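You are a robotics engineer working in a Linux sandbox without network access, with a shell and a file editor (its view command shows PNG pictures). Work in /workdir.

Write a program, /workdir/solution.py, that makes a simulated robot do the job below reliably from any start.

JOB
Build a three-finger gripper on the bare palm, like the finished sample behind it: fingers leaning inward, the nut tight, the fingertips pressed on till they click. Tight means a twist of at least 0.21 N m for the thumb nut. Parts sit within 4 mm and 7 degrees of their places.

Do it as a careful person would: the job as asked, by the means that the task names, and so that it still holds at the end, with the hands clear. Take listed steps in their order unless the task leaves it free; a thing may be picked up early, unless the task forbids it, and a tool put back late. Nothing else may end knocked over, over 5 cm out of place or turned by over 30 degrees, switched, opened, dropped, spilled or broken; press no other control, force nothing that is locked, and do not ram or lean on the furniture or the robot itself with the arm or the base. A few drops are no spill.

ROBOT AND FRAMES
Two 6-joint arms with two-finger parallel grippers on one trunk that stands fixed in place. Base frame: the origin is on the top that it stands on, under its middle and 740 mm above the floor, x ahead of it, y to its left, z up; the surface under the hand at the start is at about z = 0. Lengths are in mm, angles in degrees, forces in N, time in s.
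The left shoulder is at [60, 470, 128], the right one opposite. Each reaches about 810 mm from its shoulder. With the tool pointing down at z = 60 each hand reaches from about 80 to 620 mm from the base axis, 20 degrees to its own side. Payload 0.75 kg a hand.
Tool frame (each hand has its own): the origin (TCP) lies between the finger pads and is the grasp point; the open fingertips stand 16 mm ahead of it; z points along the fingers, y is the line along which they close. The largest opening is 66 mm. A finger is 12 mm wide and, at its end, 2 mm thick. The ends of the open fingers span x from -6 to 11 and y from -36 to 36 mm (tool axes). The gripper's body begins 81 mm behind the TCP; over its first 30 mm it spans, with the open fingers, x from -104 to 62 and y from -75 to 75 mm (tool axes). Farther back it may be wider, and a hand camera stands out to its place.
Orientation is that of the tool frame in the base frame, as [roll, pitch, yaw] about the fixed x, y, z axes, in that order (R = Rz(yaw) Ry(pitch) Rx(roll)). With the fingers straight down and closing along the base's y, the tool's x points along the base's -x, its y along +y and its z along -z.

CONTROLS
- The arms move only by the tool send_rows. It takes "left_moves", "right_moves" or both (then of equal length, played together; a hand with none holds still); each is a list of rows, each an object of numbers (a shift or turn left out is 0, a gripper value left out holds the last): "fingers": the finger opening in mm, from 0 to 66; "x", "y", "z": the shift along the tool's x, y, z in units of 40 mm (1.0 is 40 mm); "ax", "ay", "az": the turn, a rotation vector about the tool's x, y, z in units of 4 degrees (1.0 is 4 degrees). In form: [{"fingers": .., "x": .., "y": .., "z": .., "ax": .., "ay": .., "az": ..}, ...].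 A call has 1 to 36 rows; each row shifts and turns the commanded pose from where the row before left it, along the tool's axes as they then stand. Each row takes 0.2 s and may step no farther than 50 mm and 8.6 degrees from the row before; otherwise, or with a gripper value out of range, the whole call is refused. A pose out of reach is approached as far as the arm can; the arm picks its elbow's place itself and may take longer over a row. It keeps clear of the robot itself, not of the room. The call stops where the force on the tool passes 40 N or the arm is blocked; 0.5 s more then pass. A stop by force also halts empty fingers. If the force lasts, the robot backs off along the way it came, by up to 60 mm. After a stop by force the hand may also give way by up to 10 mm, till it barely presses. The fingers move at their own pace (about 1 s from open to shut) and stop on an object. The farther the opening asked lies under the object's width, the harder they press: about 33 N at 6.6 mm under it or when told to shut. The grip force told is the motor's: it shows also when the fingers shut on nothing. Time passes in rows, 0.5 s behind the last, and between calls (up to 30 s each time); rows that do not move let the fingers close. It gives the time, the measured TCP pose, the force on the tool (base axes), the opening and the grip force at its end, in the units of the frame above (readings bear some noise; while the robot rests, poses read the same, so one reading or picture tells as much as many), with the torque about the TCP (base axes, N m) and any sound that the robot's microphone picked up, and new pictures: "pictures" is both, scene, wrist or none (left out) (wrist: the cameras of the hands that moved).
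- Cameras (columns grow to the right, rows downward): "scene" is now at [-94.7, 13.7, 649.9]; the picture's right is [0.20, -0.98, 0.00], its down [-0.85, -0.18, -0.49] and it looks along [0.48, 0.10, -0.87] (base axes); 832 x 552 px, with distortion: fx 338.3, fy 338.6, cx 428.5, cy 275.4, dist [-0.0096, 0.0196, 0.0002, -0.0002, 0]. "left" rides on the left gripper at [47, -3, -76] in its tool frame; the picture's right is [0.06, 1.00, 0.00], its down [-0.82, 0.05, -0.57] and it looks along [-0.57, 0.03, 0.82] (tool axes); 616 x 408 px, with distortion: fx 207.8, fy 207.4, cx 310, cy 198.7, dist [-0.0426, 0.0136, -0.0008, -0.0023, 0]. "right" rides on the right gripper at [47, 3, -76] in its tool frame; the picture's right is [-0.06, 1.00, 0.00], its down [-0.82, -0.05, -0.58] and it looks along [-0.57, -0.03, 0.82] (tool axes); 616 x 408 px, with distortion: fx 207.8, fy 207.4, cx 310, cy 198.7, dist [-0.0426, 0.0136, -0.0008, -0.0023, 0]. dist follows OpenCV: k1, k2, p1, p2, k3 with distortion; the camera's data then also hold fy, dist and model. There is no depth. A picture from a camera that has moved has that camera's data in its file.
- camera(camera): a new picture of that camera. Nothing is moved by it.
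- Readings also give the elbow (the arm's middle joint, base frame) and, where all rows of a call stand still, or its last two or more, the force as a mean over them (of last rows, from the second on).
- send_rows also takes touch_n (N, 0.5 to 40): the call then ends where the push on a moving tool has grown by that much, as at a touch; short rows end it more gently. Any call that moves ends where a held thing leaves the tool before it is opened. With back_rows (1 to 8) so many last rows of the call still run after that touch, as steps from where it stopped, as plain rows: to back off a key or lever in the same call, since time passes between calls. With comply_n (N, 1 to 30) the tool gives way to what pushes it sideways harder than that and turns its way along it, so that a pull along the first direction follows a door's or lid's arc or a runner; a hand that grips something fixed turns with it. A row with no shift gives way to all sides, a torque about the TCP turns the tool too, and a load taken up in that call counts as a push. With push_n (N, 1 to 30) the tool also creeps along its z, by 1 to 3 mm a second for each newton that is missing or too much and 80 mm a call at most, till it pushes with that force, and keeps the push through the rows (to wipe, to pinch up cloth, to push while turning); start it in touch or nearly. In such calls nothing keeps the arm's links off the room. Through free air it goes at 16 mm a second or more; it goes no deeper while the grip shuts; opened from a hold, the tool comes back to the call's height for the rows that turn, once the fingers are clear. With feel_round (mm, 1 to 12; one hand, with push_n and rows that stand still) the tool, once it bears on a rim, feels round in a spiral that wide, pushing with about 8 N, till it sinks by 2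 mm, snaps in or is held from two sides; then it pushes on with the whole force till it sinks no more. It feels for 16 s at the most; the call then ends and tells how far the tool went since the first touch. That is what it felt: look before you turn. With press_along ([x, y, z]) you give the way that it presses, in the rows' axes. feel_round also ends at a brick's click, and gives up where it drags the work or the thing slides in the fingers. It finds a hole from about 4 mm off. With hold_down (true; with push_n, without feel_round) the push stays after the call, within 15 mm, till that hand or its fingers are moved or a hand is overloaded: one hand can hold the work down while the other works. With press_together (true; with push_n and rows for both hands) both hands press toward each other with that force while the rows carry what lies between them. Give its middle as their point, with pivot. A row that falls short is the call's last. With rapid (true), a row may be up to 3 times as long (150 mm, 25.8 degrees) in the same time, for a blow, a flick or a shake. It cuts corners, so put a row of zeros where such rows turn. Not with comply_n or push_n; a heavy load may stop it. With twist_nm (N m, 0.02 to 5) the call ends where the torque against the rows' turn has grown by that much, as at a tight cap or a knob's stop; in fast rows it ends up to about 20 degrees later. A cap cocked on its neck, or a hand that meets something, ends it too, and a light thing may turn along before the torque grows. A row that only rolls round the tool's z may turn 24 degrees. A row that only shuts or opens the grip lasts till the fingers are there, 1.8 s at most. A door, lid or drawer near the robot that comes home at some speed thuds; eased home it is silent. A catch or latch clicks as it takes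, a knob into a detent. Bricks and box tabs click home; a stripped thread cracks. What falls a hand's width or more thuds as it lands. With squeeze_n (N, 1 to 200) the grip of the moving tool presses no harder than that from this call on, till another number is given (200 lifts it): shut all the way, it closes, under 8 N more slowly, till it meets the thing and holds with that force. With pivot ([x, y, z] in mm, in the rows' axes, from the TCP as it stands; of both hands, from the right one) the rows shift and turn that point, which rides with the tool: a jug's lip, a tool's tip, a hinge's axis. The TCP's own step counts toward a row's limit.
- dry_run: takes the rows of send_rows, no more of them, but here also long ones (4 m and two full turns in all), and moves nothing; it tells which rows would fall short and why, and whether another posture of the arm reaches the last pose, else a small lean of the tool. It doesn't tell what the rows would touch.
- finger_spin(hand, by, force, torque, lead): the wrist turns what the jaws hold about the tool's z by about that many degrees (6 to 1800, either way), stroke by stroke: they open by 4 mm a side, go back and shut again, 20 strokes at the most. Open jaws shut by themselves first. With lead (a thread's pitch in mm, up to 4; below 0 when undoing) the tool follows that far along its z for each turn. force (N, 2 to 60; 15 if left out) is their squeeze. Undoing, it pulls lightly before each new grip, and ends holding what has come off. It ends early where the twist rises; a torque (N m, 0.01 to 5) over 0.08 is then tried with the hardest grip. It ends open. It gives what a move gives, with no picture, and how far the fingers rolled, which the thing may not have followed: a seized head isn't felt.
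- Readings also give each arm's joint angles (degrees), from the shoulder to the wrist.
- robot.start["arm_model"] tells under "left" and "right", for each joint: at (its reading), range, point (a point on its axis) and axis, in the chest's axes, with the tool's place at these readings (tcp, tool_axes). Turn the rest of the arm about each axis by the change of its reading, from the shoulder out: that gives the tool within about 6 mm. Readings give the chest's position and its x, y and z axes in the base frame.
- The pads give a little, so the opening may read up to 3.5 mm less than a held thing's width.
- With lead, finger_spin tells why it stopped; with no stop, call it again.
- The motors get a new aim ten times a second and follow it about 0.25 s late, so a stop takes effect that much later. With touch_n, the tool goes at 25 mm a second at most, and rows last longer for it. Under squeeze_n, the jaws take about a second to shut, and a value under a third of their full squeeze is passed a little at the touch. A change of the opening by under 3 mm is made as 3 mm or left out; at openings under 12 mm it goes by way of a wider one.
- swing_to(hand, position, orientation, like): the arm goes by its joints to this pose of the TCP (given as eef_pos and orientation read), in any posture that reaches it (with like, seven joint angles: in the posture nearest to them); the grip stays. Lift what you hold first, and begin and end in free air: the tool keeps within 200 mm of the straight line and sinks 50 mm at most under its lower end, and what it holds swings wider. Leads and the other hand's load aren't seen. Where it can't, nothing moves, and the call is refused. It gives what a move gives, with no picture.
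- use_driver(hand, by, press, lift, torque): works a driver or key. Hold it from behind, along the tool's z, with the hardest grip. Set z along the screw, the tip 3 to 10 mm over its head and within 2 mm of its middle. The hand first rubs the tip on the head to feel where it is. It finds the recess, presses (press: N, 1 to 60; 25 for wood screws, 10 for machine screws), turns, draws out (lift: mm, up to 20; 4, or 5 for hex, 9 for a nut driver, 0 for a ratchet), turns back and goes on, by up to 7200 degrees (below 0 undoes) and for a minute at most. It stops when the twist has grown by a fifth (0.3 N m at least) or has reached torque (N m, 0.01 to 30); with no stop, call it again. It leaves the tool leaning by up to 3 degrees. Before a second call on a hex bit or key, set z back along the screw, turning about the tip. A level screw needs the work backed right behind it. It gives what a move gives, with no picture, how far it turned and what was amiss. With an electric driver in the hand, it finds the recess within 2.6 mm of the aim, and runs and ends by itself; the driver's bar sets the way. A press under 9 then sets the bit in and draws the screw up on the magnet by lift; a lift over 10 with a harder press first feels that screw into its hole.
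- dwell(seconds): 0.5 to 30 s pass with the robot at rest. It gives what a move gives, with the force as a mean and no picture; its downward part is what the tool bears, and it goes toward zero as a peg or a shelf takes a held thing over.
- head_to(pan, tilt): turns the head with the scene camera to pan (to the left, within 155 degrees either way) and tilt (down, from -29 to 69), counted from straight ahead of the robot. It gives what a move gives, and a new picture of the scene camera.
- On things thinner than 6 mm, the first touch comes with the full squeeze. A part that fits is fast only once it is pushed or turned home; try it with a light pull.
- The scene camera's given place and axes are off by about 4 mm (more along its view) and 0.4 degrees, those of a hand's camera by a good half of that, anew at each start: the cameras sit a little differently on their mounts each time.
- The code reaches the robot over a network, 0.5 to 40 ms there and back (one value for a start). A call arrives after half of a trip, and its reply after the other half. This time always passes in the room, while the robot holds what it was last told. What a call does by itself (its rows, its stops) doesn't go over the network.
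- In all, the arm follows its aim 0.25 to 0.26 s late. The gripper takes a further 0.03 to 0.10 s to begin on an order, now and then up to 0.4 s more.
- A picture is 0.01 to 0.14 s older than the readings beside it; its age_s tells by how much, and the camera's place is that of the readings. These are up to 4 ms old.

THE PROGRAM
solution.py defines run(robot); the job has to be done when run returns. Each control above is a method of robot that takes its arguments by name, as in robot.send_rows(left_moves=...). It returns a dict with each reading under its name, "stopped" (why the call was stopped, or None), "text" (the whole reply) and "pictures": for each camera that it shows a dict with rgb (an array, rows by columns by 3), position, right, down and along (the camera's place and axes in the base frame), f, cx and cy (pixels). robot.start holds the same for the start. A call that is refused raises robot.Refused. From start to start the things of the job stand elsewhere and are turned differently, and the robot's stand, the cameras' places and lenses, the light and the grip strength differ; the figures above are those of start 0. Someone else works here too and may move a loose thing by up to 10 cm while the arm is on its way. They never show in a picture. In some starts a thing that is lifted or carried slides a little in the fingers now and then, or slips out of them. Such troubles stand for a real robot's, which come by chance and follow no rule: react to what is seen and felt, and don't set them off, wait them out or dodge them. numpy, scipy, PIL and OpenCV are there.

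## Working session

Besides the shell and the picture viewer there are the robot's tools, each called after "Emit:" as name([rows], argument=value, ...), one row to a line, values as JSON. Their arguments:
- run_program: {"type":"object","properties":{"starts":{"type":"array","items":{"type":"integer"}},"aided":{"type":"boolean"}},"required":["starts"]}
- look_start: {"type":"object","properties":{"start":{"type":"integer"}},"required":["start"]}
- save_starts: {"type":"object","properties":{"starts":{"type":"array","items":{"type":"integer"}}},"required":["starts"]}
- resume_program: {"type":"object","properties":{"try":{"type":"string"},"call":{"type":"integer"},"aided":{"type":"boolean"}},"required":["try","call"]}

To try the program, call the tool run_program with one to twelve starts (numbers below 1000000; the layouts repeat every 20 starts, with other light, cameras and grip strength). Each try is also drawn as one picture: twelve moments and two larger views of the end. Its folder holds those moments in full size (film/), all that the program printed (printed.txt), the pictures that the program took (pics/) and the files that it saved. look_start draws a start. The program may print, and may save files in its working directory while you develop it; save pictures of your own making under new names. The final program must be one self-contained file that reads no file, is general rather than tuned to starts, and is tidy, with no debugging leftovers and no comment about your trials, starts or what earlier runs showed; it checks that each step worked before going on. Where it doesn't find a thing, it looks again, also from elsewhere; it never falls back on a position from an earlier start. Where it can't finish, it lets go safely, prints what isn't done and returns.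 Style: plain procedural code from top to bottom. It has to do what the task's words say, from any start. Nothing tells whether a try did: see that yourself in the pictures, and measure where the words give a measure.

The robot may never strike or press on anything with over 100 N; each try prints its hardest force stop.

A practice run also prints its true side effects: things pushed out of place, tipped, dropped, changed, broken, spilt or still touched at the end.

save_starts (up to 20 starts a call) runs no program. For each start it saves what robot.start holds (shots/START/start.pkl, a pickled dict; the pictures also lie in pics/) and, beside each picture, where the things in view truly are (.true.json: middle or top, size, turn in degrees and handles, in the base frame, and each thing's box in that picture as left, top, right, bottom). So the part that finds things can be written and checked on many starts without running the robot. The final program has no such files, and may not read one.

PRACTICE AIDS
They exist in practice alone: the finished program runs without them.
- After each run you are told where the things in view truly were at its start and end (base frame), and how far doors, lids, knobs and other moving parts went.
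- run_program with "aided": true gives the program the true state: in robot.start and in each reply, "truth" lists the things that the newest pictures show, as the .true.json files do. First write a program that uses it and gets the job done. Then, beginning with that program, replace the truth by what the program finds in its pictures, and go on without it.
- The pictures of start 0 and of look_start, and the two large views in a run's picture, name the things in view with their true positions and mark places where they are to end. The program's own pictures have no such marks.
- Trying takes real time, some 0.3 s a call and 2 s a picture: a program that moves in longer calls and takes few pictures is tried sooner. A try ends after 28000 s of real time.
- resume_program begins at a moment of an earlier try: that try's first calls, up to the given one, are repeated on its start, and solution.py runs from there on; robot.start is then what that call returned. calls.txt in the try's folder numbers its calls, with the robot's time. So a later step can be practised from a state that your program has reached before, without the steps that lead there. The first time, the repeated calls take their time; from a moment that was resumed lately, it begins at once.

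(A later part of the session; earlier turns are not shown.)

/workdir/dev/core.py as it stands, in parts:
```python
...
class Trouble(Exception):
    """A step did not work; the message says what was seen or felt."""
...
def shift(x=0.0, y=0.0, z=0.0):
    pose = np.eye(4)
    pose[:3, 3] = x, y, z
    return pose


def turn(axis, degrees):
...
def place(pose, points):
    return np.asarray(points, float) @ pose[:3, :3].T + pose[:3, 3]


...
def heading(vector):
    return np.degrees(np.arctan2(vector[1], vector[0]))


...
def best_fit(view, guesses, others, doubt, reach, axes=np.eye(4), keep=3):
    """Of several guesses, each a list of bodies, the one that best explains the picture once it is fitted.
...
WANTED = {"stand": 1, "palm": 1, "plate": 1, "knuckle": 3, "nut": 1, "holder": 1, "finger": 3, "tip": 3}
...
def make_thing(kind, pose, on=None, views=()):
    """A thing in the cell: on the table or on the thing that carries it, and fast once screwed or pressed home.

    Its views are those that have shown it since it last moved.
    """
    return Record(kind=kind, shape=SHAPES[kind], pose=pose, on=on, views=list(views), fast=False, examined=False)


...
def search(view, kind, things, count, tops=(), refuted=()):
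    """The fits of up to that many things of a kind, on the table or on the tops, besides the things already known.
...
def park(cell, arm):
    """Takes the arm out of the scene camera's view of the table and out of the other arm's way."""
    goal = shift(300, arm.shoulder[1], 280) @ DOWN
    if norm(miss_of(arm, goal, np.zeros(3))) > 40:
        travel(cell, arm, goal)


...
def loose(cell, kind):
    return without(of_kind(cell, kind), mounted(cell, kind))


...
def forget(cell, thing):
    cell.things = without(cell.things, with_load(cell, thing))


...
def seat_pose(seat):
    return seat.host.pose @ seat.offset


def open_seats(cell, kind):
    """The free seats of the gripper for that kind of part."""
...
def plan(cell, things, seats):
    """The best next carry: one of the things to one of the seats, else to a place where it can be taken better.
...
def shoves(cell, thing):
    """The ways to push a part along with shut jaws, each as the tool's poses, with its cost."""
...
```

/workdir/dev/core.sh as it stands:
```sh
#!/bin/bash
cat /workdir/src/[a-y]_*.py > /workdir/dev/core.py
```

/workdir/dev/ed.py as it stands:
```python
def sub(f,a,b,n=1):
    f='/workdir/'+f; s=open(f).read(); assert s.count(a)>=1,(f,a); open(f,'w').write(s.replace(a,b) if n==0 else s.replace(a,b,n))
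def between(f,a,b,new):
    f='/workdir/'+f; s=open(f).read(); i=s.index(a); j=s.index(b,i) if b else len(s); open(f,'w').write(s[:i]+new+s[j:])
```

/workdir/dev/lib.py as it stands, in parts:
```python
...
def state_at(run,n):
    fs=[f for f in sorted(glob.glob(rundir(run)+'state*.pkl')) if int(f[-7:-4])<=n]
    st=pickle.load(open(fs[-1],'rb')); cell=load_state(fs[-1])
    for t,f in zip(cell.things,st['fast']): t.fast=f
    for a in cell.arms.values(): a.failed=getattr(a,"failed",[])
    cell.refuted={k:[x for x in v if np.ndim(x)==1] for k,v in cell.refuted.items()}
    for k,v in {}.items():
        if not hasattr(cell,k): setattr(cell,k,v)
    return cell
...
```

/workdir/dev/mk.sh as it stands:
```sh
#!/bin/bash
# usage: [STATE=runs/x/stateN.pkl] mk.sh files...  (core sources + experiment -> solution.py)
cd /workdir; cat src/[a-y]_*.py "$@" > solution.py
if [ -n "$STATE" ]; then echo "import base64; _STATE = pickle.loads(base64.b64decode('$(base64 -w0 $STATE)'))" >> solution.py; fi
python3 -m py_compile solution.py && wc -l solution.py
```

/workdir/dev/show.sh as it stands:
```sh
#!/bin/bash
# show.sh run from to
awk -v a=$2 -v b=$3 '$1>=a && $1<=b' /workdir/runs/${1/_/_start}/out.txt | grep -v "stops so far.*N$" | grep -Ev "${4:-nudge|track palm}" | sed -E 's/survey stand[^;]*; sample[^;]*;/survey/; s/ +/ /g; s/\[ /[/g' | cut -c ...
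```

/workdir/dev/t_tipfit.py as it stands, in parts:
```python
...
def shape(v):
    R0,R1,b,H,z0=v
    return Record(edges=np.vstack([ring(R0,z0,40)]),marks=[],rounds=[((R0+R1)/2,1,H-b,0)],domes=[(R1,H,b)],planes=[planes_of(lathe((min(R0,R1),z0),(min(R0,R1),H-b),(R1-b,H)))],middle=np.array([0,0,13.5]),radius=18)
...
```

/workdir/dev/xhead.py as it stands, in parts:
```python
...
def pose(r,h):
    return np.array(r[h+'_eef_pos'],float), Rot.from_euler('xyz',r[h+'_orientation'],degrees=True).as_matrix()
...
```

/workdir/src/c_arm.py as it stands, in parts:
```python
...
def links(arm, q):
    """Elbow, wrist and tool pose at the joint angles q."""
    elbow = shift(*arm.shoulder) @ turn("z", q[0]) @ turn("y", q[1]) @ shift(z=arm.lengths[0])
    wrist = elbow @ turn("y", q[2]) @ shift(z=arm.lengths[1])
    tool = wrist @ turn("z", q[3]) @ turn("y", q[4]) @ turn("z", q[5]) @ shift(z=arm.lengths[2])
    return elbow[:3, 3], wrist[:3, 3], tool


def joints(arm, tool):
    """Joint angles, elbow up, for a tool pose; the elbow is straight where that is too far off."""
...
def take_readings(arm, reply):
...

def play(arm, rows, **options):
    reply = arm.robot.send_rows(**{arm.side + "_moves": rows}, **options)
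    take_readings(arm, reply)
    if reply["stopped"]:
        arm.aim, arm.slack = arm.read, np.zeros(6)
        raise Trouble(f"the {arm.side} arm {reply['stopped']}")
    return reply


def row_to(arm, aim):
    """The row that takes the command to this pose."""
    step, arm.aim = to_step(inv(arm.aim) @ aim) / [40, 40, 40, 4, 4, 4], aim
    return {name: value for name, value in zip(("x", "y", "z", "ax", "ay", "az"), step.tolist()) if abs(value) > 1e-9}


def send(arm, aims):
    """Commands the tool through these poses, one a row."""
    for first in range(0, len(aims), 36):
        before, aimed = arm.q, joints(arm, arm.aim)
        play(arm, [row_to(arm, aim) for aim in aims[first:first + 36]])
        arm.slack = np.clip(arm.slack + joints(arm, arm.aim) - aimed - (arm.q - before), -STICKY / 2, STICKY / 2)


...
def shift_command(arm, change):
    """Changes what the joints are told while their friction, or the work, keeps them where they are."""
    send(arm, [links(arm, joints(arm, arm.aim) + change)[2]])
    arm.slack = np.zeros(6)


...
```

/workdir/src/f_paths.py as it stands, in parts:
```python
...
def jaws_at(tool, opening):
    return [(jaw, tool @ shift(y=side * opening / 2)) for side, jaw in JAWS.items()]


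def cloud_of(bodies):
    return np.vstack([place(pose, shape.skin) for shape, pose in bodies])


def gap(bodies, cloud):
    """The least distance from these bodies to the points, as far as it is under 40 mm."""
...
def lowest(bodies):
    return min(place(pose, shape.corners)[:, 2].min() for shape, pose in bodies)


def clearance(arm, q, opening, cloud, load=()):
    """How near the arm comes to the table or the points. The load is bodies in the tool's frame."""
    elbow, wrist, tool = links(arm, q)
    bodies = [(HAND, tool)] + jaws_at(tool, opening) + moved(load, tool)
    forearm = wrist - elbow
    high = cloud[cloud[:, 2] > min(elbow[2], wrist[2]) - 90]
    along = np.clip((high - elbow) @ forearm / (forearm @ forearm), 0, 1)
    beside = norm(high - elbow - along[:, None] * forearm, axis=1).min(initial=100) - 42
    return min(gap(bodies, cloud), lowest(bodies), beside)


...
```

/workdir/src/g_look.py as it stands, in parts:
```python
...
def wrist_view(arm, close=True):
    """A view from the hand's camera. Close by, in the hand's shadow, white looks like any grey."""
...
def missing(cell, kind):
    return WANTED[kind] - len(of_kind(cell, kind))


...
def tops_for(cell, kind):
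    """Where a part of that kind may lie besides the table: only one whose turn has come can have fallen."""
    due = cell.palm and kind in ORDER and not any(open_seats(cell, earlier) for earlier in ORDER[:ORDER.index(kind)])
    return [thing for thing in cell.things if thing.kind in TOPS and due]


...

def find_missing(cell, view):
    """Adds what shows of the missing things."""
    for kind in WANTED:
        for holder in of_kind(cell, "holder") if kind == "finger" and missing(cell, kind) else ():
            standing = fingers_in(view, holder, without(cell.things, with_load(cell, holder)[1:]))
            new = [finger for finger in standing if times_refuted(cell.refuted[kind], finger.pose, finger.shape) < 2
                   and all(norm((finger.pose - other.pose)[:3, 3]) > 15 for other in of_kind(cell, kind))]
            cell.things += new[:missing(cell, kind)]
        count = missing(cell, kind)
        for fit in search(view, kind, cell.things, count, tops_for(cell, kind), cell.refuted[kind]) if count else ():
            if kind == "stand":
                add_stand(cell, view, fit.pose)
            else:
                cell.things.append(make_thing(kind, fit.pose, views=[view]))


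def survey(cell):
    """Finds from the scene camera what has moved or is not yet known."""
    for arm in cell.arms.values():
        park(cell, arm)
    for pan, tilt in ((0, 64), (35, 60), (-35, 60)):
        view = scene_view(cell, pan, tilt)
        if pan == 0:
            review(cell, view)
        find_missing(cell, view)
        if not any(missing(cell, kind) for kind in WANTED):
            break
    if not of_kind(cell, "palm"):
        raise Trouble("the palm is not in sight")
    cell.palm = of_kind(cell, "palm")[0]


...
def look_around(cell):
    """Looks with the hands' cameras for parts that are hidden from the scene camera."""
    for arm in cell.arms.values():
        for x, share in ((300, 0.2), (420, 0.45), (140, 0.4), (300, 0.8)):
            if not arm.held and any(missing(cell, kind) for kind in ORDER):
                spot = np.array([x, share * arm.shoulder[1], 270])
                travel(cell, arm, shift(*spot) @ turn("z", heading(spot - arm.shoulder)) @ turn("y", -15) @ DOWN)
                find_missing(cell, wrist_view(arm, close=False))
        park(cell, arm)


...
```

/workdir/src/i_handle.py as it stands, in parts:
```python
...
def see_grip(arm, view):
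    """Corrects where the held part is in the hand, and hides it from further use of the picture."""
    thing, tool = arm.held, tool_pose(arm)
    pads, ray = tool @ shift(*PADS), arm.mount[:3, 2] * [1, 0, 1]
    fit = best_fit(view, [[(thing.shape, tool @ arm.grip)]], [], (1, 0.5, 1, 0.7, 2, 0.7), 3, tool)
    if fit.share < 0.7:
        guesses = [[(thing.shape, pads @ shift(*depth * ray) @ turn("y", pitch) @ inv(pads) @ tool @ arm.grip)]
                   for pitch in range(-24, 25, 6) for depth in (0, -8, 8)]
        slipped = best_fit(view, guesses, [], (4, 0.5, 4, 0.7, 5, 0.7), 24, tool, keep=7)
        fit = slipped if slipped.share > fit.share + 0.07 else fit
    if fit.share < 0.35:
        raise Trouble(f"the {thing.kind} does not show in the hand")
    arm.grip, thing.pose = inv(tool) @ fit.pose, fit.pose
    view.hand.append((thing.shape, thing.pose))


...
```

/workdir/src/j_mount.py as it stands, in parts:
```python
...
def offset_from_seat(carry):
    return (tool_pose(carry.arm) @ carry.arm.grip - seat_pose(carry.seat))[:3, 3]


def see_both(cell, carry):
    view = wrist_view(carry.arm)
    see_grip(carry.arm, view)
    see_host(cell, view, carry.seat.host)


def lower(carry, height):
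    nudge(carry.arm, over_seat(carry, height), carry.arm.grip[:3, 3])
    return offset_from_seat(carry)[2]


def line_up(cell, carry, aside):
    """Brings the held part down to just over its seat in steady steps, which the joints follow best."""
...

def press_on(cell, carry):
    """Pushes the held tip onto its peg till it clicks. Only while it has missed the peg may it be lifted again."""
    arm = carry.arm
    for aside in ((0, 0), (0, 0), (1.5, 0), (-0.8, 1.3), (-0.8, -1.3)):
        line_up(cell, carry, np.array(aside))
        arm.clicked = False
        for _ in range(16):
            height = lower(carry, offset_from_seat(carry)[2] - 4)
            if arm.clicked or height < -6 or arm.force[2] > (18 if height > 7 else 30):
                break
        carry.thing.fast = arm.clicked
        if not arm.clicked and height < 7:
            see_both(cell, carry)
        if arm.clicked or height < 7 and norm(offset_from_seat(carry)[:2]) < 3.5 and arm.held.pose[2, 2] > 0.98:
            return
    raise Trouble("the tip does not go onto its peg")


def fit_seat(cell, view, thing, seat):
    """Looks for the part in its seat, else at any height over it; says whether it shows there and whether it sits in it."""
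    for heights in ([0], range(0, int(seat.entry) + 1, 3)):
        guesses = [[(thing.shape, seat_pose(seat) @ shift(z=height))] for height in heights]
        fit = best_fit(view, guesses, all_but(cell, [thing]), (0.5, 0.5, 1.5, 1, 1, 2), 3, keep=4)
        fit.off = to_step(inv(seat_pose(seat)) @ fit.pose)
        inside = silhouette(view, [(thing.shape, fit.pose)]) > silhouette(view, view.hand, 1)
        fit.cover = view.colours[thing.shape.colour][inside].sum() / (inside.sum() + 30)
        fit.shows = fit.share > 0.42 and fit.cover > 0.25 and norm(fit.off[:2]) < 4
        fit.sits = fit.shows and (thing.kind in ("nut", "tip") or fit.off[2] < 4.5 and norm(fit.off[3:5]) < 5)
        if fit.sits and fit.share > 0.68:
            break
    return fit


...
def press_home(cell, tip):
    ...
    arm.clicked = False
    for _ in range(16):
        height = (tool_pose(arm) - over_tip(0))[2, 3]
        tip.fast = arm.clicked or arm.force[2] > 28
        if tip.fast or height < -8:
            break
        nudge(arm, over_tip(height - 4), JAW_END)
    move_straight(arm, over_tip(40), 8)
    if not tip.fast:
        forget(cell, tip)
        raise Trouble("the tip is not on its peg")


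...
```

```bash
cd /workdir && cp -r src dev/keep/src_before_027 && cat > /tmp/e1.py <<'EOF'
from ed import *
# 1. keep-out
sub('src/f_paths.py','''def clearance(arm, q, opening, cloud, load=()):
    """How near the arm comes to the table or the points. The load is bodies in the tool's frame."""''',
'''def room_at_base(arm, q):
    """The robot keeps the jaws, taken as wide open and by its own readings, out of a drum round the arm's base."""
    points = cloud_of(jaws_at(links(arm, q - arm.bias)[2], 66))
    return np.maximum(norm(points[:, :2] - arm.shoulder[:2], axis=1) - 118, points[:, 2] - 95).min()


def clearance(arm, q, opening, cloud, load=()):
    """How near the arm comes to the table, its base or the points. The load is bodies in the tool's frame."""''')
sub('src/f_paths.py','return min(gap(bodies, cloud), lowest(bodies), beside)','return min(gap(bodies, cloud), lowest(bodies), beside, room_at_base(arm, q))')
# 2. shortfalls
sub('src/c_arm.py','''def play(arm, rows, **options):
    reply = arm.robot.send_rows(**{arm.side + "_moves": rows}, **options)
    take_readings(arm, reply)
    if reply["stopped"]:
        arm.aim, arm.slack = arm.read, np.zeros(6)
        raise''','''def fell_short(reply):
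    return "out of reach" in reply["text"]


def play(arm, rows, **options):
    reply = arm.robot.send_rows(**{arm.side + "_moves": rows}, **options)
    take_readings(arm, reply)
    if reply["stopped"] or fell_short(reply):
        arm.aim, arm.slack = arm.read, np.zeros(6)
    if reply["stopped"]:
        raise''')
sub('src/c_arm.py','''        play(arm, [row_to(arm, aim) for aim in aims[first:first + 36]])
''','''        if fell_short(play(arm, [row_to(arm, aim) for aim in aims[first:first + 36]])):
            raise Trouble(f"the {arm.side} arm falls short of its aim")
''')
sub('src/c_arm.py','''    send(arm, [links(arm, joints(arm, arm.aim) + change)[2]])
''','''    aimed, count = joints(arm, arm.aim), int(abs(change).sum() / 3) + 1
    send(arm, [links(arm, aimed + change * (i + 1) / count)[2] for i in range(count)])
''')
# 3. press_on
between('src/j_mount.py','def press_on(','def fit_seat(','''def press_on(cell, carry):
    """Pushes the held tip onto its peg till it clicks.

    It is lifted for another try only from the peg's rim: once on the peg, it would draw the finger out.
    """
    arm, rim = carry.arm, carry.seat.entry - 1
    for aside in ((0, 0), (0, 0), (1.5, 0), (-0.8, 1.3), (-0.8, -1.3)):
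        line_up(cell, carry, np.array(aside))
        sag, arm.clicked = joints(arm, arm.aim) - arm.q - arm.slack, False
        for _ in range(24):
            height = lower(carry, offset_from_seat(carry)[2] - 4)
            if arm.clicked or height < -8 or arm.force[2] > (13 if height > rim else 30):
                break
        if not arm.clicked and height < rim:
            see_both(cell, carry)
        if arm.clicked or offset_from_seat(carry)[2] < rim:
            shift_command(arm, arm.q + sag - joints(arm, arm.aim))
            carry.thing.fast = arm.clicked
            return
    raise Trouble("the tip does not go onto its peg")


''')
# 4. press_home
sub('src/j_mount.py','''    if not tip.fast:
        forget(cell, tip)
        raise Trouble("the tip is not on its peg")''','''    tip.fast = tip.fast or arm.clicked
    if not tip.fast:
        if height < -8:
            forget(cell, tip)
        raise Trouble("the tip does not go home on its peg")''')
# 5. see_grip
sub('src/i_handle.py','''    if fit.share < 0.7:
        guesses = [[(thing.shape, pads @ shift(*depth * ray) @ turn("y", pitch) @ inv(pads) @ tool @ arm.grip)]
                   for pitch in range(-24, 25, 6) for depth in (0, -8, 8)]
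        slipped = best_fit(view, guesses, [], (4, 0.5, 4, 0.7, 5, 0.7), 24, tool, keep=7)
        fit = slipped if slipped.share > fit.share + 0.07 else fit
''','''    for pitches, depths in (([0], [0]), (range(-24, 25, 6), (0, -8, 8))):
        if fit.share < 0.7:
            guesses = [[(thing.shape, pads @ shift(*depth * ray) @ turn("y", pitch) @ inv(pads) @ tool @ arm.grip)]
                       for pitch in pitches for depth in depths]
            slipped = best_fit(view, guesses, [], (4, 0.5, 4, 0.7, 5, 0.7), 24, tool, keep=7)
            fit = slipped if slipped.share > fit.share + 0.07 else fit
''')
EOF
PYTHONPATH=dev python3 /tmp/e1.py && dev/core.sh && cd dev && export OMP_NUM_THREADS=1 OPENBLAS_NUM_THREADS=1 && time python3 t_tipgrip.py | cut -c1-190 | tail -64
```

```text
024_160 430 p 0  0.94 [-0.4 -0.6  1.3] 0.90 [-0.4 -0.3  1. ] 1.00 [-0.4 -0.6  1.7] old [-3.5  3.3  7.7] d [-0.6 -1.   3.2] snap -2.8->0.3 touch 2.6->5.8
024_160 460 p 0  0.90 [-0.4 -0.5  1.1] 0.90 [-0.5 -0.4  0.8] 0.95 [-0.4 -0.6  1.7] old [-2.   1.4  4.3] d [-0.2 -0.7  1.8] snap -2.3->-0.5 touch 4.8->6.6
024_160 487 p 0  0.87 [-1.1 -0.7  0.5] 0.87 [-1.2 -0.7  0.5] 0.94 [-1.2 -0.7  0.9] old [-3.2  1.9  4.4] d [-0.9 -0.3  2.3] snap -3.3->-1.1 touch 6.1->8.3
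024_161 454 p 0  1.00 [-1.3 -1.2  1.5] 0.97 [-1.4 -1.2  1.9] 1.00 [-1.4 -1.4  2.7] old [-0.6 -2.1  0.4] d [-0.1 -0.1 -0.5] snap 1.3->0.7 touch 4.9->4.4
024_161 479 p 0  1.00 [-0.2 -0.1  0.7] 0.97 [-0.2 -0.   0.7] 1.00 [-0.2 -0.2  1.5] old [-0.  -0.3  0.3] d [-0.  -0.2 -0. ] snap 0.5->0.4 touch 5.1->5.1
024_162 465 p 0  0.97 [-0.5 -0.7  1.5] 0.94 [-0.5 -0.6  1.6] 0.97 [-0.6 -0.7  2.3] old [-0.7 -0.4  1.8] d [-0.2 -0.3  0.4] snap -1.2->-0.8 touch 3.7->4.1
024_162 490 p 0  0.97 [-1.8 -1.4  0.8] 0.94 [-1.9 -1.3  0.8] 0.93 [-1.9 -1.4  1.5] old [-1.  -2.2 -1.1] d [-0.1 -0.1 -0.7] snap -0.2->-0.9 touch 5.3->4.6
024_162 516 p 0  0.94 [-0.7 -0.5  0.5] 0.97 [-0.8 -0.6  1. ] 1.00 [-0.9 -0.7  1.5] old [-0.6 -0.8  0.2] d [-0.2 -0.1 -0.1] snap -0.5->-0.5 touch 4.1->4.1
024_163 399 p 0  0.82 [-2.3 -1.2 -1.5] 0.97 [-2.7 -2.2  0.6] 1.00 [-2.6 -2.5  1.7] old [-1.6 -3.4 -1.2] d [-0.  -0.1 -0.7] snap 0.9->0.2 touch 7.6->6.9
024_163 423 p 0  0.97 [-2.4 -2.5  1.8] 1.00 [-2.5 -2.7  2.1] 1.00 [-2.5 -2.8  2.6] old [-1.8 -3.3  0.1] d [-0.1 -0.2 -0.3] snap -1.7->-2.1 touch 5.3->4.9
024_163 456 p 0  0.90 [-1.5 -1.9  2.2] 0.97 [-1.5 -2.1  2.9] 1.00 [-1.5 -2.3  3.5] old [-0.1 -3.6 -0.3] d [ 0.  -0.1 -1. ] snap -0.3->-1.4 touch 6.5->5.5
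024_164 409 p 0  0.97 [-1.3 -1.1  1. ] 0.93 [-1.4 -1.   1.2] 1.00 [-1.4 -1.2  1.9] old [-0.5 -2.1 -0.7] d [-0.  -0.1 -0.7] snap 0.4->-0.3 touch 5.6->4.9
024_164 438 p 0  0.97 [-0.8 -0.5  0.6] 0.97 [-0.8 -0.5  0.8] 1.00 [-0.9 -0.6  1.6] old [-0.3 -1.1 -0.2] d [ 0.  -0.2 -0.3] snap 1.3->1.0 touch 6.0->5.7
024_164 465 p 0  0.87 [-0.6 -1.6  3.4] 0.97 [-0.6 -1.8  4.1] 0.98 [-0.5 -2.1  4.8] old [-0.3 -2.2  3.4] d [-0.3 -0.1  0.1] snap -2.0->-2.0 touch 3.5->3.5
024_165 436 p 0  0.97 [-1.1 -0.4 -0. ] 0.97 [-1.2 -0.2 -0.1] 0.92 [-1.2 -0.2  0.5] old [-0.9 -0.5 -0.7] d [-0.  -0.1 -0.2] snap 0.2->-0.0 touch 7.7->7.4
024_165 463 p 0  0.97 [-0.8 -0.5  0.7] 0.90 [-0.9 -0.4  1. ] 1.00 [-1.  -0.5  1.6] old [-0.4 -1.1 -0.1] d [-0.  -0.1 -0.5] snap -0.3->-0.7 touch 6.3->5.8
024_165 493 p 15  0.92 [-0.2 -0.1  0.5] 0.87 [ 0.3 -1.   0.2] 0.92 [ 0.7 -1.6 -0.5] old [ 1.5 -3.3 -1.4] d [ 0.1  0.  -1.7] snap 1.5->-0.3 touch 6.8->5.1
024_166 621 p 0  0.97 [-2.2 -1.8  0.9] 0.88 [-2.3 -1.8  1.2] 0.98 [-2.3 -2.   1.9] old [-3.7 -0.2  4. ] d [-0.2 -0.7  1.6] snap -1.1->0.5 touch 4.1->5.6
024_166 648 p 0  0.88 [ 0.6  0.9 -0.9] 0.84 [ 0.5  0.9 -0.7] 1.00 [0.5 0.8 0. ] old [ 1.1  0.2 -1.8] d [-0.  -0.1 -0.5] snap -0.4->-0.8 touch 6.5->6.0
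024_166 679 p 0  0.82 [-0.8 -0.5  0.1] 0.84 [-0.9 -0.4  0.2] 0.97 [-0.9 -0.5  0.9] old [-0.4 -0.9 -0.9] d [ 0.1 -0.2 -0.3] snap -0.1->-0.4 touch 5.3->5.0
024_167 460 p 15  0.74 [-0.7 -1.6  0.5] 0.97 [-0.3 -2.2  1. ] 1.00 [-0.1 -2.4  0.7] old [-0.5 -1.6  0.5] d [-0.2 -0.7  0.6] snap -0.6->0.0 touch 6.8->7.4
024_167 491 p 15  0.91 [-0.4 -5.  -1.7] 0.91 [-0.1 -5.2 -1.8] 0.93 [ 0.  -5.4 -1.7] old [ 1.  -6.  -5.5] d [-0.3 -0.3 -0.3] snap 1.4->1.1 touch 7.6->7.3
024_167 515 p 30  0.84 [-0.3 -0.8  0.4] 0.89 [-0.6 -0.5  0.5] 0.83 [-0.3 -1.1  0.6] old [ 1.6 -4.7  1.9] d [-0.1 -0.5 -4.2] snap 3.7->-0.5 touch 8.9->4.7
024_168 473 p 15  0.87 [ 0.1 -1.2  1.3] 0.78 [ 0.9 -0.9  1.2] 0.95 [ 1.1 -1.4  1.7] old [ 1.2 -1.1  0.3] d [ 0.1 -0.5  0.3] snap -1.1->-0.8 touch 6.0->6.3
024_168 504 p 15  0.76 [-0.8 -1.4  0.7] 0.94 [-0.7 -1.5  0.2] 1.00 [-0.5 -1.9  0.5] old [-0.7 -1.3 -0.3] d [-0.2 -0.6  0.5] snap 1.7->2.2 touch 7.0->7.5
024_168 536 p 30  0.96 [ 2.1 -6.2 -4.5] 0.91 [ 2.3 -6.3 -5.1] 1.00 [ 2.5 -6.7 -4.7] old [ 0.3 -4.2  1.5] d [-0.4  0.6  1.2] snap 0.2->1.4 touch 6.1->7.3
024_169 420 p 0  0.88 [-1.2 -1.2  1.4] 0.94 [-1.3 -1.   1.4] 1.00 [-1.3 -1.2  2.1] old [-3.8  1.9  6.4] d [-0.7 -1.   2.6] snap -3.2->-0.6 touch 2.1->4.6
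024_169 450 p 0  0.97 [0.  0.2 0. ] 0.94 [-0.1  0.5 -0.4] 1.00 [-0.1  0.3  0.4] old [ 0.5 -0.2 -1.4] d [-0.  -0.1 -0.4] snap -0.9->-1.3 touch 5.6->5.1
024_169 477 p 0  0.94 [-0.9 -0.7  0.8] 0.97 [-1.1 -0.7  1. ] 1.00 [-1.1 -0.9  1.8] old [-1.  -0.7  0.8] d [-0.3 -0.1  0.2] snap -12.2->-11.9 touch 8.3->8.5
025_170 392 p 0  0.77 [-2.6  2.2  4.6] 0.97 [-2.6  2.3  4.6] 0.97 [-2.5  2.2  5.2] old [-6.6  7.6 14.6] d [-1.5 -0.8  3.9] snap -5.7->-1.7 touch -0.9->3.0
025_170 427 p 0  0.93 [-1.5 -1.8  2.6] 0.93 [-1.5 -1.8  2.9] 0.93 [-1.5 -1.9  3.4] old [-3.3  0.4  6.5] d [-0.4 -0.7  2. ] snap -3.3->-1.3 touch 3.6->5.6
025_170 457 p 15  0.81 [-0.5 -0.6 -0. ] 0.78 [-0.3 -0.6 -0.1] 0.87 [-0.1 -0.9  0.3] old [-0.5 -0.1  0.1] d [-0.5 -0.4  0.6] snap -1.5->-0.9 touch 5.0->5.7
025_171 439 p 0  1.00 [-1.  -0.6  0.3] 0.93 [-1.1 -0.5  0.4] 0.97 [-1.2 -0.6  1.2] old [-6.1  5.4 11.8] d [-1.6 -1.   4.7] snap -3.1->1.7 touch 3.7->8.4
025_171 474 p 0  0.97 [-0.9 -0.6  0.5] 0.99 [-0.9 -0.7  1.4] 1.00 [-0.9 -0.6  1.5] old [-0.3 -1.3 -0.5] d [-0.1 -0.1 -0.5] snap -0.7->-1.3 touch 6.6->6.0
025_171 504 p 15  0.91 [-0.2  0.3  0.4] 0.85 [0.  0.8 0.4] 0.83 [0.1 0.6 1. ] old [ 0.6 -0.5  0.4] d [ 0.   0.  -1.1] snap 0.5->-0.6 touch 7.0->5.9
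025_172 394 p 0  1.00 [-1.3 -1.2  1.3] 1.00 [-1.3 -1.1  1.3] 1.00 [-1.3 -1.2  1.9] old [-1.  -1.4  0.5] d [-0.1 -0.2 -0.1] snap -0.7->-0.8 touch 5.5->5.4
025_172 422 p 0  0.97 [-1.6 -1.4  1.3] 0.97 [-1.7 -1.4  1.6] 1.00 [-1.7 -1.5  2.3] old [-1.1 -2.   0.3] d [-0.  -0.2 -0.4] snap -0.3->-0.7 touch 5.2->4.9
025_172 452 p 0  0.97 [-1.  -1.1  1.8] 1.00 [-1.1 -1.1  2.3] 1.00 [-1.1 -1.3  2.8] old [ 2.5 -5.3 -4.9] d [ 0.3  0.1 -3.7] snap 3.5->-0.2 touch 9.1->5.4
025_173 397 p 0  0.97 [-0.9 -0.7  0.9] 0.94 [-1.  -0.6  1.2] 0.89 [-0.9 -0.9  1.6] old [-6.6  6.4 14.9] d [-0.5 -0.6  5.9] snap -5.2->0.6 touch -0.5->5.4
025_173 435 p 0  1.00 [-0.4 -0.4  1.5] 0.88 [-0.3 -0.9  2.3] 0.91 [ 0.2 -0.4  1.7] old [-4.8  6.1 12.8] d [-1.4 -1.4  5.1] snap -7.0->-1.9 touch 0.2->5.2
025_173 474 p 0  1.00 [-1.1 -1.3  2.4] 0.96 [-1.1 -1.7  3.3] 0.98 [-1.  -1.7  3.3] old [-5.9  4.5 14.5] d [-0.5 -1.9  4.6] snap -7.2->-2.7 touch -0.6->4.0
025_174 408 p 15  0.74 [-0.3 -1.9  1.7] 0.71 [-0.3 -3.4  2.9] 0.97 [ 0.2 -4.4  3.5] old [ 0.7 -4.5  0.8] d [-0.4  0.5  0.1] snap -0.2->-0.0 touch 3.6->3.8
025_174 435 p 15  0.86 [-0.4 -1.4  1. ] 0.89 [-0.1 -1.6  1. ] 0.97 [ 0.1 -2.1  1.5] old [ 0.4 -2.1 -0.5] d [-0.2 -0.5  0.2] snap 1.0->1.2 touch 10.1->10.2
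025_174 465 p 15  0.91 [-0.7 -1.3  0.7] 0.83 [-0.5 -1.6  0.6] 1.00 [-0.3 -2.   1. ] old [-0.1 -2.  -1. ] d [-0.1 -0.6  0.2] snap 1.3->1.5 touch 5.1->5.3
025_175 476 p 0  1.00 [0.1 0.  0.6] 0.91 [0.1 0.1 0.8] 0.96 [ 0.  -0.1  1.5] old [-0.   0.2  0.8] d [-0.1 -0.3  0.3] snap -1.0->-0.7 touch 6.9->7.2
025_175 506 p 15  0.85 [-1.5 -2.1  0.6] 0.80 [-1.3 -2.4  0.6] 0.97 [-1.1 -2.8  1.1] old [-1.3 -2.3 -0. ] d [-0.5  0.6  0.5] snap -0.7->-0.2 touch 4.7->5.2
025_175 537 p 15  0.79 [ 0.7 -3.2 -1.6] 0.79 [ 0.9 -3.2 -2. ] 1.00 [ 1.1 -3.6 -1.5] old [ 0.4 -2.6 -1.2] d [-0.2 -0.7  0.8] snap -1.4->-0.5 touch 5.4->6.3
025_176 419 p 15  0.82 [-1.8 -2.4  0.7] 0.85 [-1.6 -2.6  0.5] 1.00 [-1.3 -3.1  0.7] old [-1.5 -2.5 -0.1] d [-0.4 -0.6  0.6] snap -0.4->0.1 touch 5.4->6.0
025_176 446 p 15  0.73 [-0.9 -2.2  1.4] 0.84 [-0.7 -2.6  1.2] 1.00 [-0.5 -3.1  1.6] old [-0.5 -2.7  0.2] d [-0.5 -0.5  0.5] snap -0.6->-0.1 touch 4.8->5.3
025_176 474 p 15  0.82 [-1.  -1.1 -0. ] 0.85 [-0.9 -1.2 -0.4] 0.99 [-0.7 -1.7  0.1] old [-0.9 -1.1 -0.7] d [-0.3 -0.6  0.6] snap 0.5->1.1 touch 6.5->7.1
025_177 386 p 0  1.00 [-0.9 -1.1  1.7] 1.00 [-0.9 -1.   1.8] 1.00 [-0.9 -1.2  2.5] old [-0.8 -1.2  1.4] d [-0.1 -0.2  0.1] snap -1.6->-1.5 touch 3.3->3.4
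025_177 413 p 0  0.75 [-0.8 -0.8  1.1] 0.90 [-0.4 -0.1  0.4] 1.00 [-0.4 -0.2  1.1] old [-5.6  6.2 12.2] d [-0.2 -2.1  5. ] snap -4.8->0.2 touch 0.0->5.0
025_177 444 p 0  0.97 [-0.8 -0.5  0.5] 0.97 [-0.9 -0.8  1.5] 1.00 [-0.9 -0.7  1.7] old [-0.6 -1.   0.2] d [-0.2 -0.1 -0.2] snap -1.2->-1.3 touch 4.2->4.0
025_179 832 p 0  1.00 [-0.2 -0.7  2.3] 1.00 [-0.3 -0.7  2.7] 0.97 [-0.3 -1.   3.4] old [-4.4  4.4 12.3] d [-1.   1.2  4.3] snap -12.9->-8.6 touch 1.8->6.1
025_179 866 p 15  0.78 [ 1.5 -4.7  0.2] 0.84 [ 1.6 -4.6 -0.2] 0.97 [ 1.8 -5.   0.2] old [ 1.6 -4.5 -0.7] d [-0.5  0.4  0.5] snap -0.3->0.1 touch 4.3->4.8
025_186 440 p 0  0.97 [-1.  -1.3  2.4] 0.91 [-1.1 -1.3  2.9] 1.00 [-1.1 -1.6  3.7] old [-0.3 -2.4  1.1] d [-0.1 -0.1 -0.6] snap -0.1->-0.7 touch 4.3->3.7
025_186 468 p 0  1.00 [-1.6 -1.5  1.7] 1.00 [-1.7 -1.6  2. ] 1.00 [-1.7 -1.8  2.8] old [-0.6 -2.8 -0.2] d [ 0.  -0.1 -0.8] snap 0.4->-0.4 touch 4.8->4.0
025_186 499 p 0  1.00 [-0.2 -0.8  2.1] 0.94 [-0.3 -0.8  2.5] 0.97 [-0.3 -1.   3.2] old [ 0.9 -2.2  0.1] d [ 0.  -0.1 -1. ] snap -0.1->-1.1 touch 5.3->4.3
[-0.52 -0.52  5.28  5.37  3.33  3.26] [4.01 1.92 3.44 3.06 4.74 2.59]
real	0m11.130s
user	0m10.143s
sys	0m0.681s
```

```bash
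cd /workdir && cat > /tmp/e2.py <<'EOF'
from ed import *
sub('src/g_look.py','''def find_missing(cell, view):
    """Adds what shows of the missing things."""
    for kind in WANTED:
''','''def find_missing(cell, view, kinds):
    """Adds what shows of the missing things of these kinds. The gripper's open seats are left to a look from near by."""
    for kind in kinds:
''')
sub('src/g_look.py','''        count = missing(cell, kind)
        for fit in search(view, kind, cell.things, count, tops_for(cell, kind), cell.refuted[kind]) if count else ():
''','''        count, tops = missing(cell, kind), tops_for(cell, kind)
        seated = [make_thing(kind, seat_pose(seat)) for seat in open_seats(cell, kind)] if tops else []
        for fit in search(view, kind, cell.things + seated, count, tops, cell.refuted[kind]) if count else ():
''')
sub('src/g_look.py','''    """Finds from the scene camera what has moved or is not yet known."""
    for arm in cell.arms.values():
        park(cell, arm)
''','''    """Finds from the scene camera what has moved or is not yet known.

    After every second false find of a kind, the search for it is left to the hands' cameras.
    """
    kinds = [kind for kind, spots in cell.refuted.items() if len(spots) % 2 or not spots]
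    for arm in cell.arms.values():
        park(cell, arm)
''')
sub('src/g_look.py','''        find_missing(cell, view)
        if not any(missing(cell, kind) for kind in WANTED):
''','''        find_missing(cell, view, kinds)
        if not any(missing(cell, kind) for kind in kinds):
''')
sub('src/g_look.py','find_missing(cell, wrist_view(arm, close=False))','find_missing(cell, wrist_view(arm, close=False), WANTED)')
EOF
PYTHONPATH=dev python3 /tmp/e2.py && dev/core.sh && grep -n "find_missing" dev/t_*.py | cut -c1-150; cat dev/t_scene.py; cat /tmp/list.txt | wc -w
```

```text
dev/t_ng.py:10:    find_missing(cell,v); print(' found %.1fs'%(time.time()-t0),[show(t) for t in loose(cell,kind)]); t0=time.time()
dev/t_ng2.py:15:    find_missing(cell,v)
from lib import *
def fixed(): return [make_thing('mast',np.eye(4))]+[make_thing('base',shift(60,y,0)) for y in (470,-470)]
def test(f,tr,verbose=False):
    v=view_of(f);things=fixed();t0=time.time();out=[]
    truth=[true_pose(t)+(t['tilt'],) for t in tr if t['name'] in KIND]
    for k,n in WANTED.items():
        new=[]
        if k=='finger':
            for h in [t for t in things if t.kind=='holder']: new+=fingers_in(v,h,things)
        if len(new)<n: new+=[make_thing(k,f.pose) for f in search(v,k,things+new,n-len(new))]
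        things+=new
        if k=='stand' and new: things.append(make_thing('sample',new[0].pose))
        s=''
        for t in new:
            c=[(norm((p[:3,3]-t.pose[:3,3])[:2]),p) for kk,p,_ in truth if kk==k]
            e=''
            if c:
                d,p=min(c,key=lambda x:x[0]);per=t.shape.period
                y=(heading(t.pose[:2,0])-heading(p[:2,0])+per/2)%per-per/2 if per else 0
                bad=d>20 or abs(y)>12 or t.pose[2,2]<.99
                e='%s%.0f/%.0f/%.0f'%('!!' if bad else '',d,y,angle_between(t.pose[:3,2],UP))
            if verbose or '!!' in e: s+=' %s'%e
        if len(new)<n: s+=' MISSING %d'%(n-len(new))
        if s: out.append(k+s)
    print(f,'%.1fs'%(time.time()-t0),' | '.join(out),flush=True)
    return v,things
if __name__=='__main__':
    for s in sys.argv[1:]:
        if s.isdigit(): v,things=test(f'../shots/{s}/pics/000_scene.png',json.load(open(f'../shots/{s}/pics/000_scene.true.json'))['things'])
        else: v,things=test(s,json.load(open(f'../shots/{int(s.split("start")[1].split("/")[0])%20}/pics/000_scene.true.json'))['things'])
    cv2.imwrite('/tmp/a.png',draw(v,[bodies_of([t]) for t in things if len(t.shape.edges)],scale=3))
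45
```

```bash
cd /workdir/dev && export OMP_NUM_THREADS=1 OPENBLAS_NUM_THREADS=1 && time python3 t_scene.py $(cat /tmp/list.txt) | awk 'NF>2' | cut -c1-160; ./show.sh 025_179 60 110 "nudge|track" 230 | head -30
```

```text
../runs/016_start6/pics/006_scene.png 3.0s finger !!56/-0/90
../runs/020_start126/pics/006_scene.png 2.9s finger !!59/1/90
 62 first knuckle share 0.95 [438. 265. 19.] tilt 0
 62 pick
 70 grip share 0.93 amt 94 change [-0.26 -0.96 0.66] vs plan [-0.32 -0.1 -3.31 -0.28 0.44 -0.26] open 23.1
 70 mount
 71 line_up
 72 grip share 0.98 amt 106 change [0.38 -0.34 -0.69] vs plan [0.1 0.06 -3.65 0.08 -0.25 -0.15] open 23.1
 75 lower 21.1 at [-0.92 0.87 18.79] rot [0.04 -0.49 0.02] F [0.6 -1.3 0.7]
 76 grip share 0.94 amt 102 change [0.03 -0.07 -0.05] vs plan [0.14 0.06 -3.72 0.18 -0.29 -0.06] open 23.1
 77 lower 15 at [0.12 0.69 14.4 ] rot [-0.04 -0.33 -0.02] F [0.8 -0.1 1.4]
 78 lower 9.9 at [0.89 -0.25 12.48] rot [0.04 -0.02 -0.02] F [0.8 0.4 14.9]
 79 lower 13.5 at [1.06 -0.43 12.44] rot [0.02 0.27 -0.13] F [4. -2.3 13. ]
 80 lower 13.4 at [0.96 -0.32 12.44] rot [0.02 0.27 -0.13] F [2.9 -2.1 11.3]
 81 lower 13.4 at [0.86 -0.32 12.44] rot [0.02 0.27 -0.13] F [2.9 -2. 10.6]
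 81 line_up
 83 grip share 0.93 amt 100 change [0. 0.03 -0.08] vs plan [0.14 0.07 -3.69 0.29 -0.37 -0.02] open 23.1
 86 lower 27.2 at [0.33 -0.26 26.07] rot [-0.09 -0.08 -0.03] F [0.1 0.1 1.5]
 87 lower 20.1 at [0.03 0.04 20.98] rot [-0.09 -0.08 -0.14] F [0.9 -0.8 0.9]
 88 grip share 0.95 amt 102 change [0.01 -0.01 0.09] vs plan [0.15 0.03 -3.71 0.16 -0.29 0.22] open 23.1
 89 lower 15 at [0.54 -0.23 15.4 ] rot [0.03 -0.02 -0.09] F [0.4 -1.2 2.3]
 90 lower 10.9 at [-0.4 0.45 8.1 ] rot [0.12 0.09 -0.1 ] F [1.2 -2.5 2.8]
 91 lower 3.9 at [0.01 -0.15 4.52] rot [0.12 0.09 -0.1 ] F [0.2 -1.6 2.5]
 92 lower -1.5 at [-0.46 0.24 0.87] rot [-0.06 -0.23 -0.11] F [-2.1 1.9 6.8]
 92 let_go
 95 seatfit knuckle share 0.90 cover 0.98 [-0.06 0.19 0.21 0.05 0.12 0.74] True
 95 SEATED knuckle None
 95 plan knuckle left pitch 0 w 24.2 cost 1.39 from [52.75 332.05 -0.81] to [327.99 66.16 46.78] seat tilt 0>0 0.3s real 119s
 98 first knuckle share 0.80 [60. 327. 18.] tilt 0
 98 pick
 99 >> send_rows {} left hand out of reach, approached as far as the arm can: row 2 (row 2: the arm would meet the robot's body; short by 14.0 mm and 1.0 degrees)
101 >> send_rows {} left hand out of reach, approached as far as the arm can: row 1 (row 1: the arm would meet the robot's body; short by 7.0 mm and 0.0 degrees)
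real	1m48.965s
user	1m48.891s
sys	0m0.161s
```

```bash
cd /workdir/dev && export OMP_NUM_THREADS=1 OPENBLAS_NUM_THREADS=1 && cat > t_base.py <<'EOF'
from lib import *
cell=state_at('025_179',95)
ks=loose(cell,'knuckle'); print([k.pose[:3,3] for k in ks])
k=min(ks,key=lambda k:norm(k.pose[:2,3]-[52,332]))
yaw0=heading(k.pose[:2,0])
for xy in ((60,327),(60,340),(120,350),(170,390),(20,320)):
  for yaw in (yaw0,yaw0+45):
    k.pose=shift(*xy)@turn('z',yaw); t0=time.time()
    c=plan(cell,[k],open_seats(cell,'knuckle'))
    print(xy,round(yaw), 'cost %.1f'%c.cost, c.cost<np.inf and (c.side,c.grasp.pitch,c.grasp.width,bool(c.seat),(c.start@c.grasp.pose)[:3,2].round(2)), '%.1fs'%(time.time()-t0))
    if c.cost==np.inf:
        n=0
        for way in sorted(shoves(cell,k),key=lambda w:w.cost):
            arm,own=way.arm,place(k.pose,k.shape.skin)
            if all(clearance(arm, joints(arm, pose), 0, way.cloud) > 3 for pose in way.poses) and all(clearance(arm, joints(arm, pose), 0, own) > 2 for pose in way.poses[:2]): print('  shove ok',(way.poses[-1]-way.poses[1])[:3,3]); break
        else: print('  no shove')
EOF
python3 t_base.py; grep -i "knuckle" ../runs/025_start179/printed.txt | head; ./show.sh 025_179 0 60 "nudge|track|mount|misfit" 400 | head -8
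```

```text
[]
Trouble: the left hand does not get to the knuckle
Trouble: the left hand does not get to the knuckle
Trouble: the knuckle is not where it was seen
Trouble: the left hand does not get to the knuckle
Trouble: the knuckle is not where it was seen
Trouble: the knuckle is not where it was seen
Trouble: the left hand does not get to the knuckle
Trouble: the left hand does not get to the knuckle
Trouble: the knuckle does not go in
Trouble: the knuckle does not go in
 0 back_off
 5 survey palm 345 115 3/0; plate 340 314 0/0; knuckle 113 266 140/0; knuckle 433 261 -67/0; knuckle 207 128 95/0; nut 267 413 0/0; holder 365 -121 117/0; finger* 390 -168 -62/0; finger* 364 -120 -62/0; finger* 338 -71 -62/0; tip 201 -27 0/0; tip 265 -203 -0/0; tip 183 -110 -0/0
 5 calibrate
 29 plan knuckle left pitch 0 w 24.0 cost 0.37 from [212.64 121.71 -0.21] to [323.41 149.36 46. ] seat tilt 0>0 1.2s real 57s
 32 first knuckle share 0.95 [210. 115. 19.] tilt 0
 32 pick
 42 grip share 0.89 amt 62 change [0.44 -0.16 -0.19] vs plan [0.18 0. 0.11 0.01 -0.07 -0.05] open 22.9
 43 line_upTraceback (most recent call last):
  File "/workdir/dev/t_base.py", line 4, in <module>
    k=min(ks,key=lambda k:norm(k.pose[:2,3]-[52,332]))
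ValueError: min() iterable argument is empty
```

```bash
cd /workdir/dev && export OMP_NUM_THREADS=1 OPENBLAS_NUM_THREADS=1 && sed -i "s|fs=\[f for f in sorted(glob.glob(rundir(run)+'state\*.pkl')) if int(f\[-7:-4\])<=n\]|fs=sorted([f for f in glob.glob(rundir(run)+'state*.pkl') if int(f.split('state')[-1][:-4])<=n],key=lambda f:int(f.split('state')[-1][:-4]))|" lib.py && python3 t_base.py
```

```text
[array([ 52.75, 332.05,  -0.81])]
(60, 327) 139 cost 7.8 ('left', 30, 24.2, False, array([ 0.33,  0.38, -0.87])) 3.2s
(60, 327) 184 cost 1.1 ('left', 0, 24.2, True, array([ 0., -0., -1.])) 0.3s
(60, 340) 139 cost inf False 0.4s
  shove ok [-60.62 -35.     0.  ]
(60, 340) 184 cost 3.2 ('left', 15, 24.2, True, array([-0.02,  0.26, -0.97])) 0.3s
(120, 350) 139 cost 4.7 ('left', -15, 24.0, True, array([-0.2 ,  0.17, -0.97])) 0.3s
(120, 350) 184 cost 4.9 ('left', 15, 24.2, True, array([-0.02,  0.26, -0.97])) 0.3s
(170, 390) 139 cost 2.9 ('left', -15, 24.0, True, array([-0.2 ,  0.17, -0.97])) 0.3s
(170, 390) 184 cost inf False 0.4s
  shove ok [  0. -70.   0.]
(20, 320) 139 cost 2.4 ('left', 0, 24.2, True, array([-0., -0., -1.])) 0.3s
(20, 320) 184 cost 1.0 ('left', 0, 24.2, True, array([ 0., -0., -1.])) 0.3s
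```

```bash
cd /workdir && dev/mk.sh dev/x_trace.py && cp -r src dev/keep/src_run027
```

```text
2141 solution.py
```

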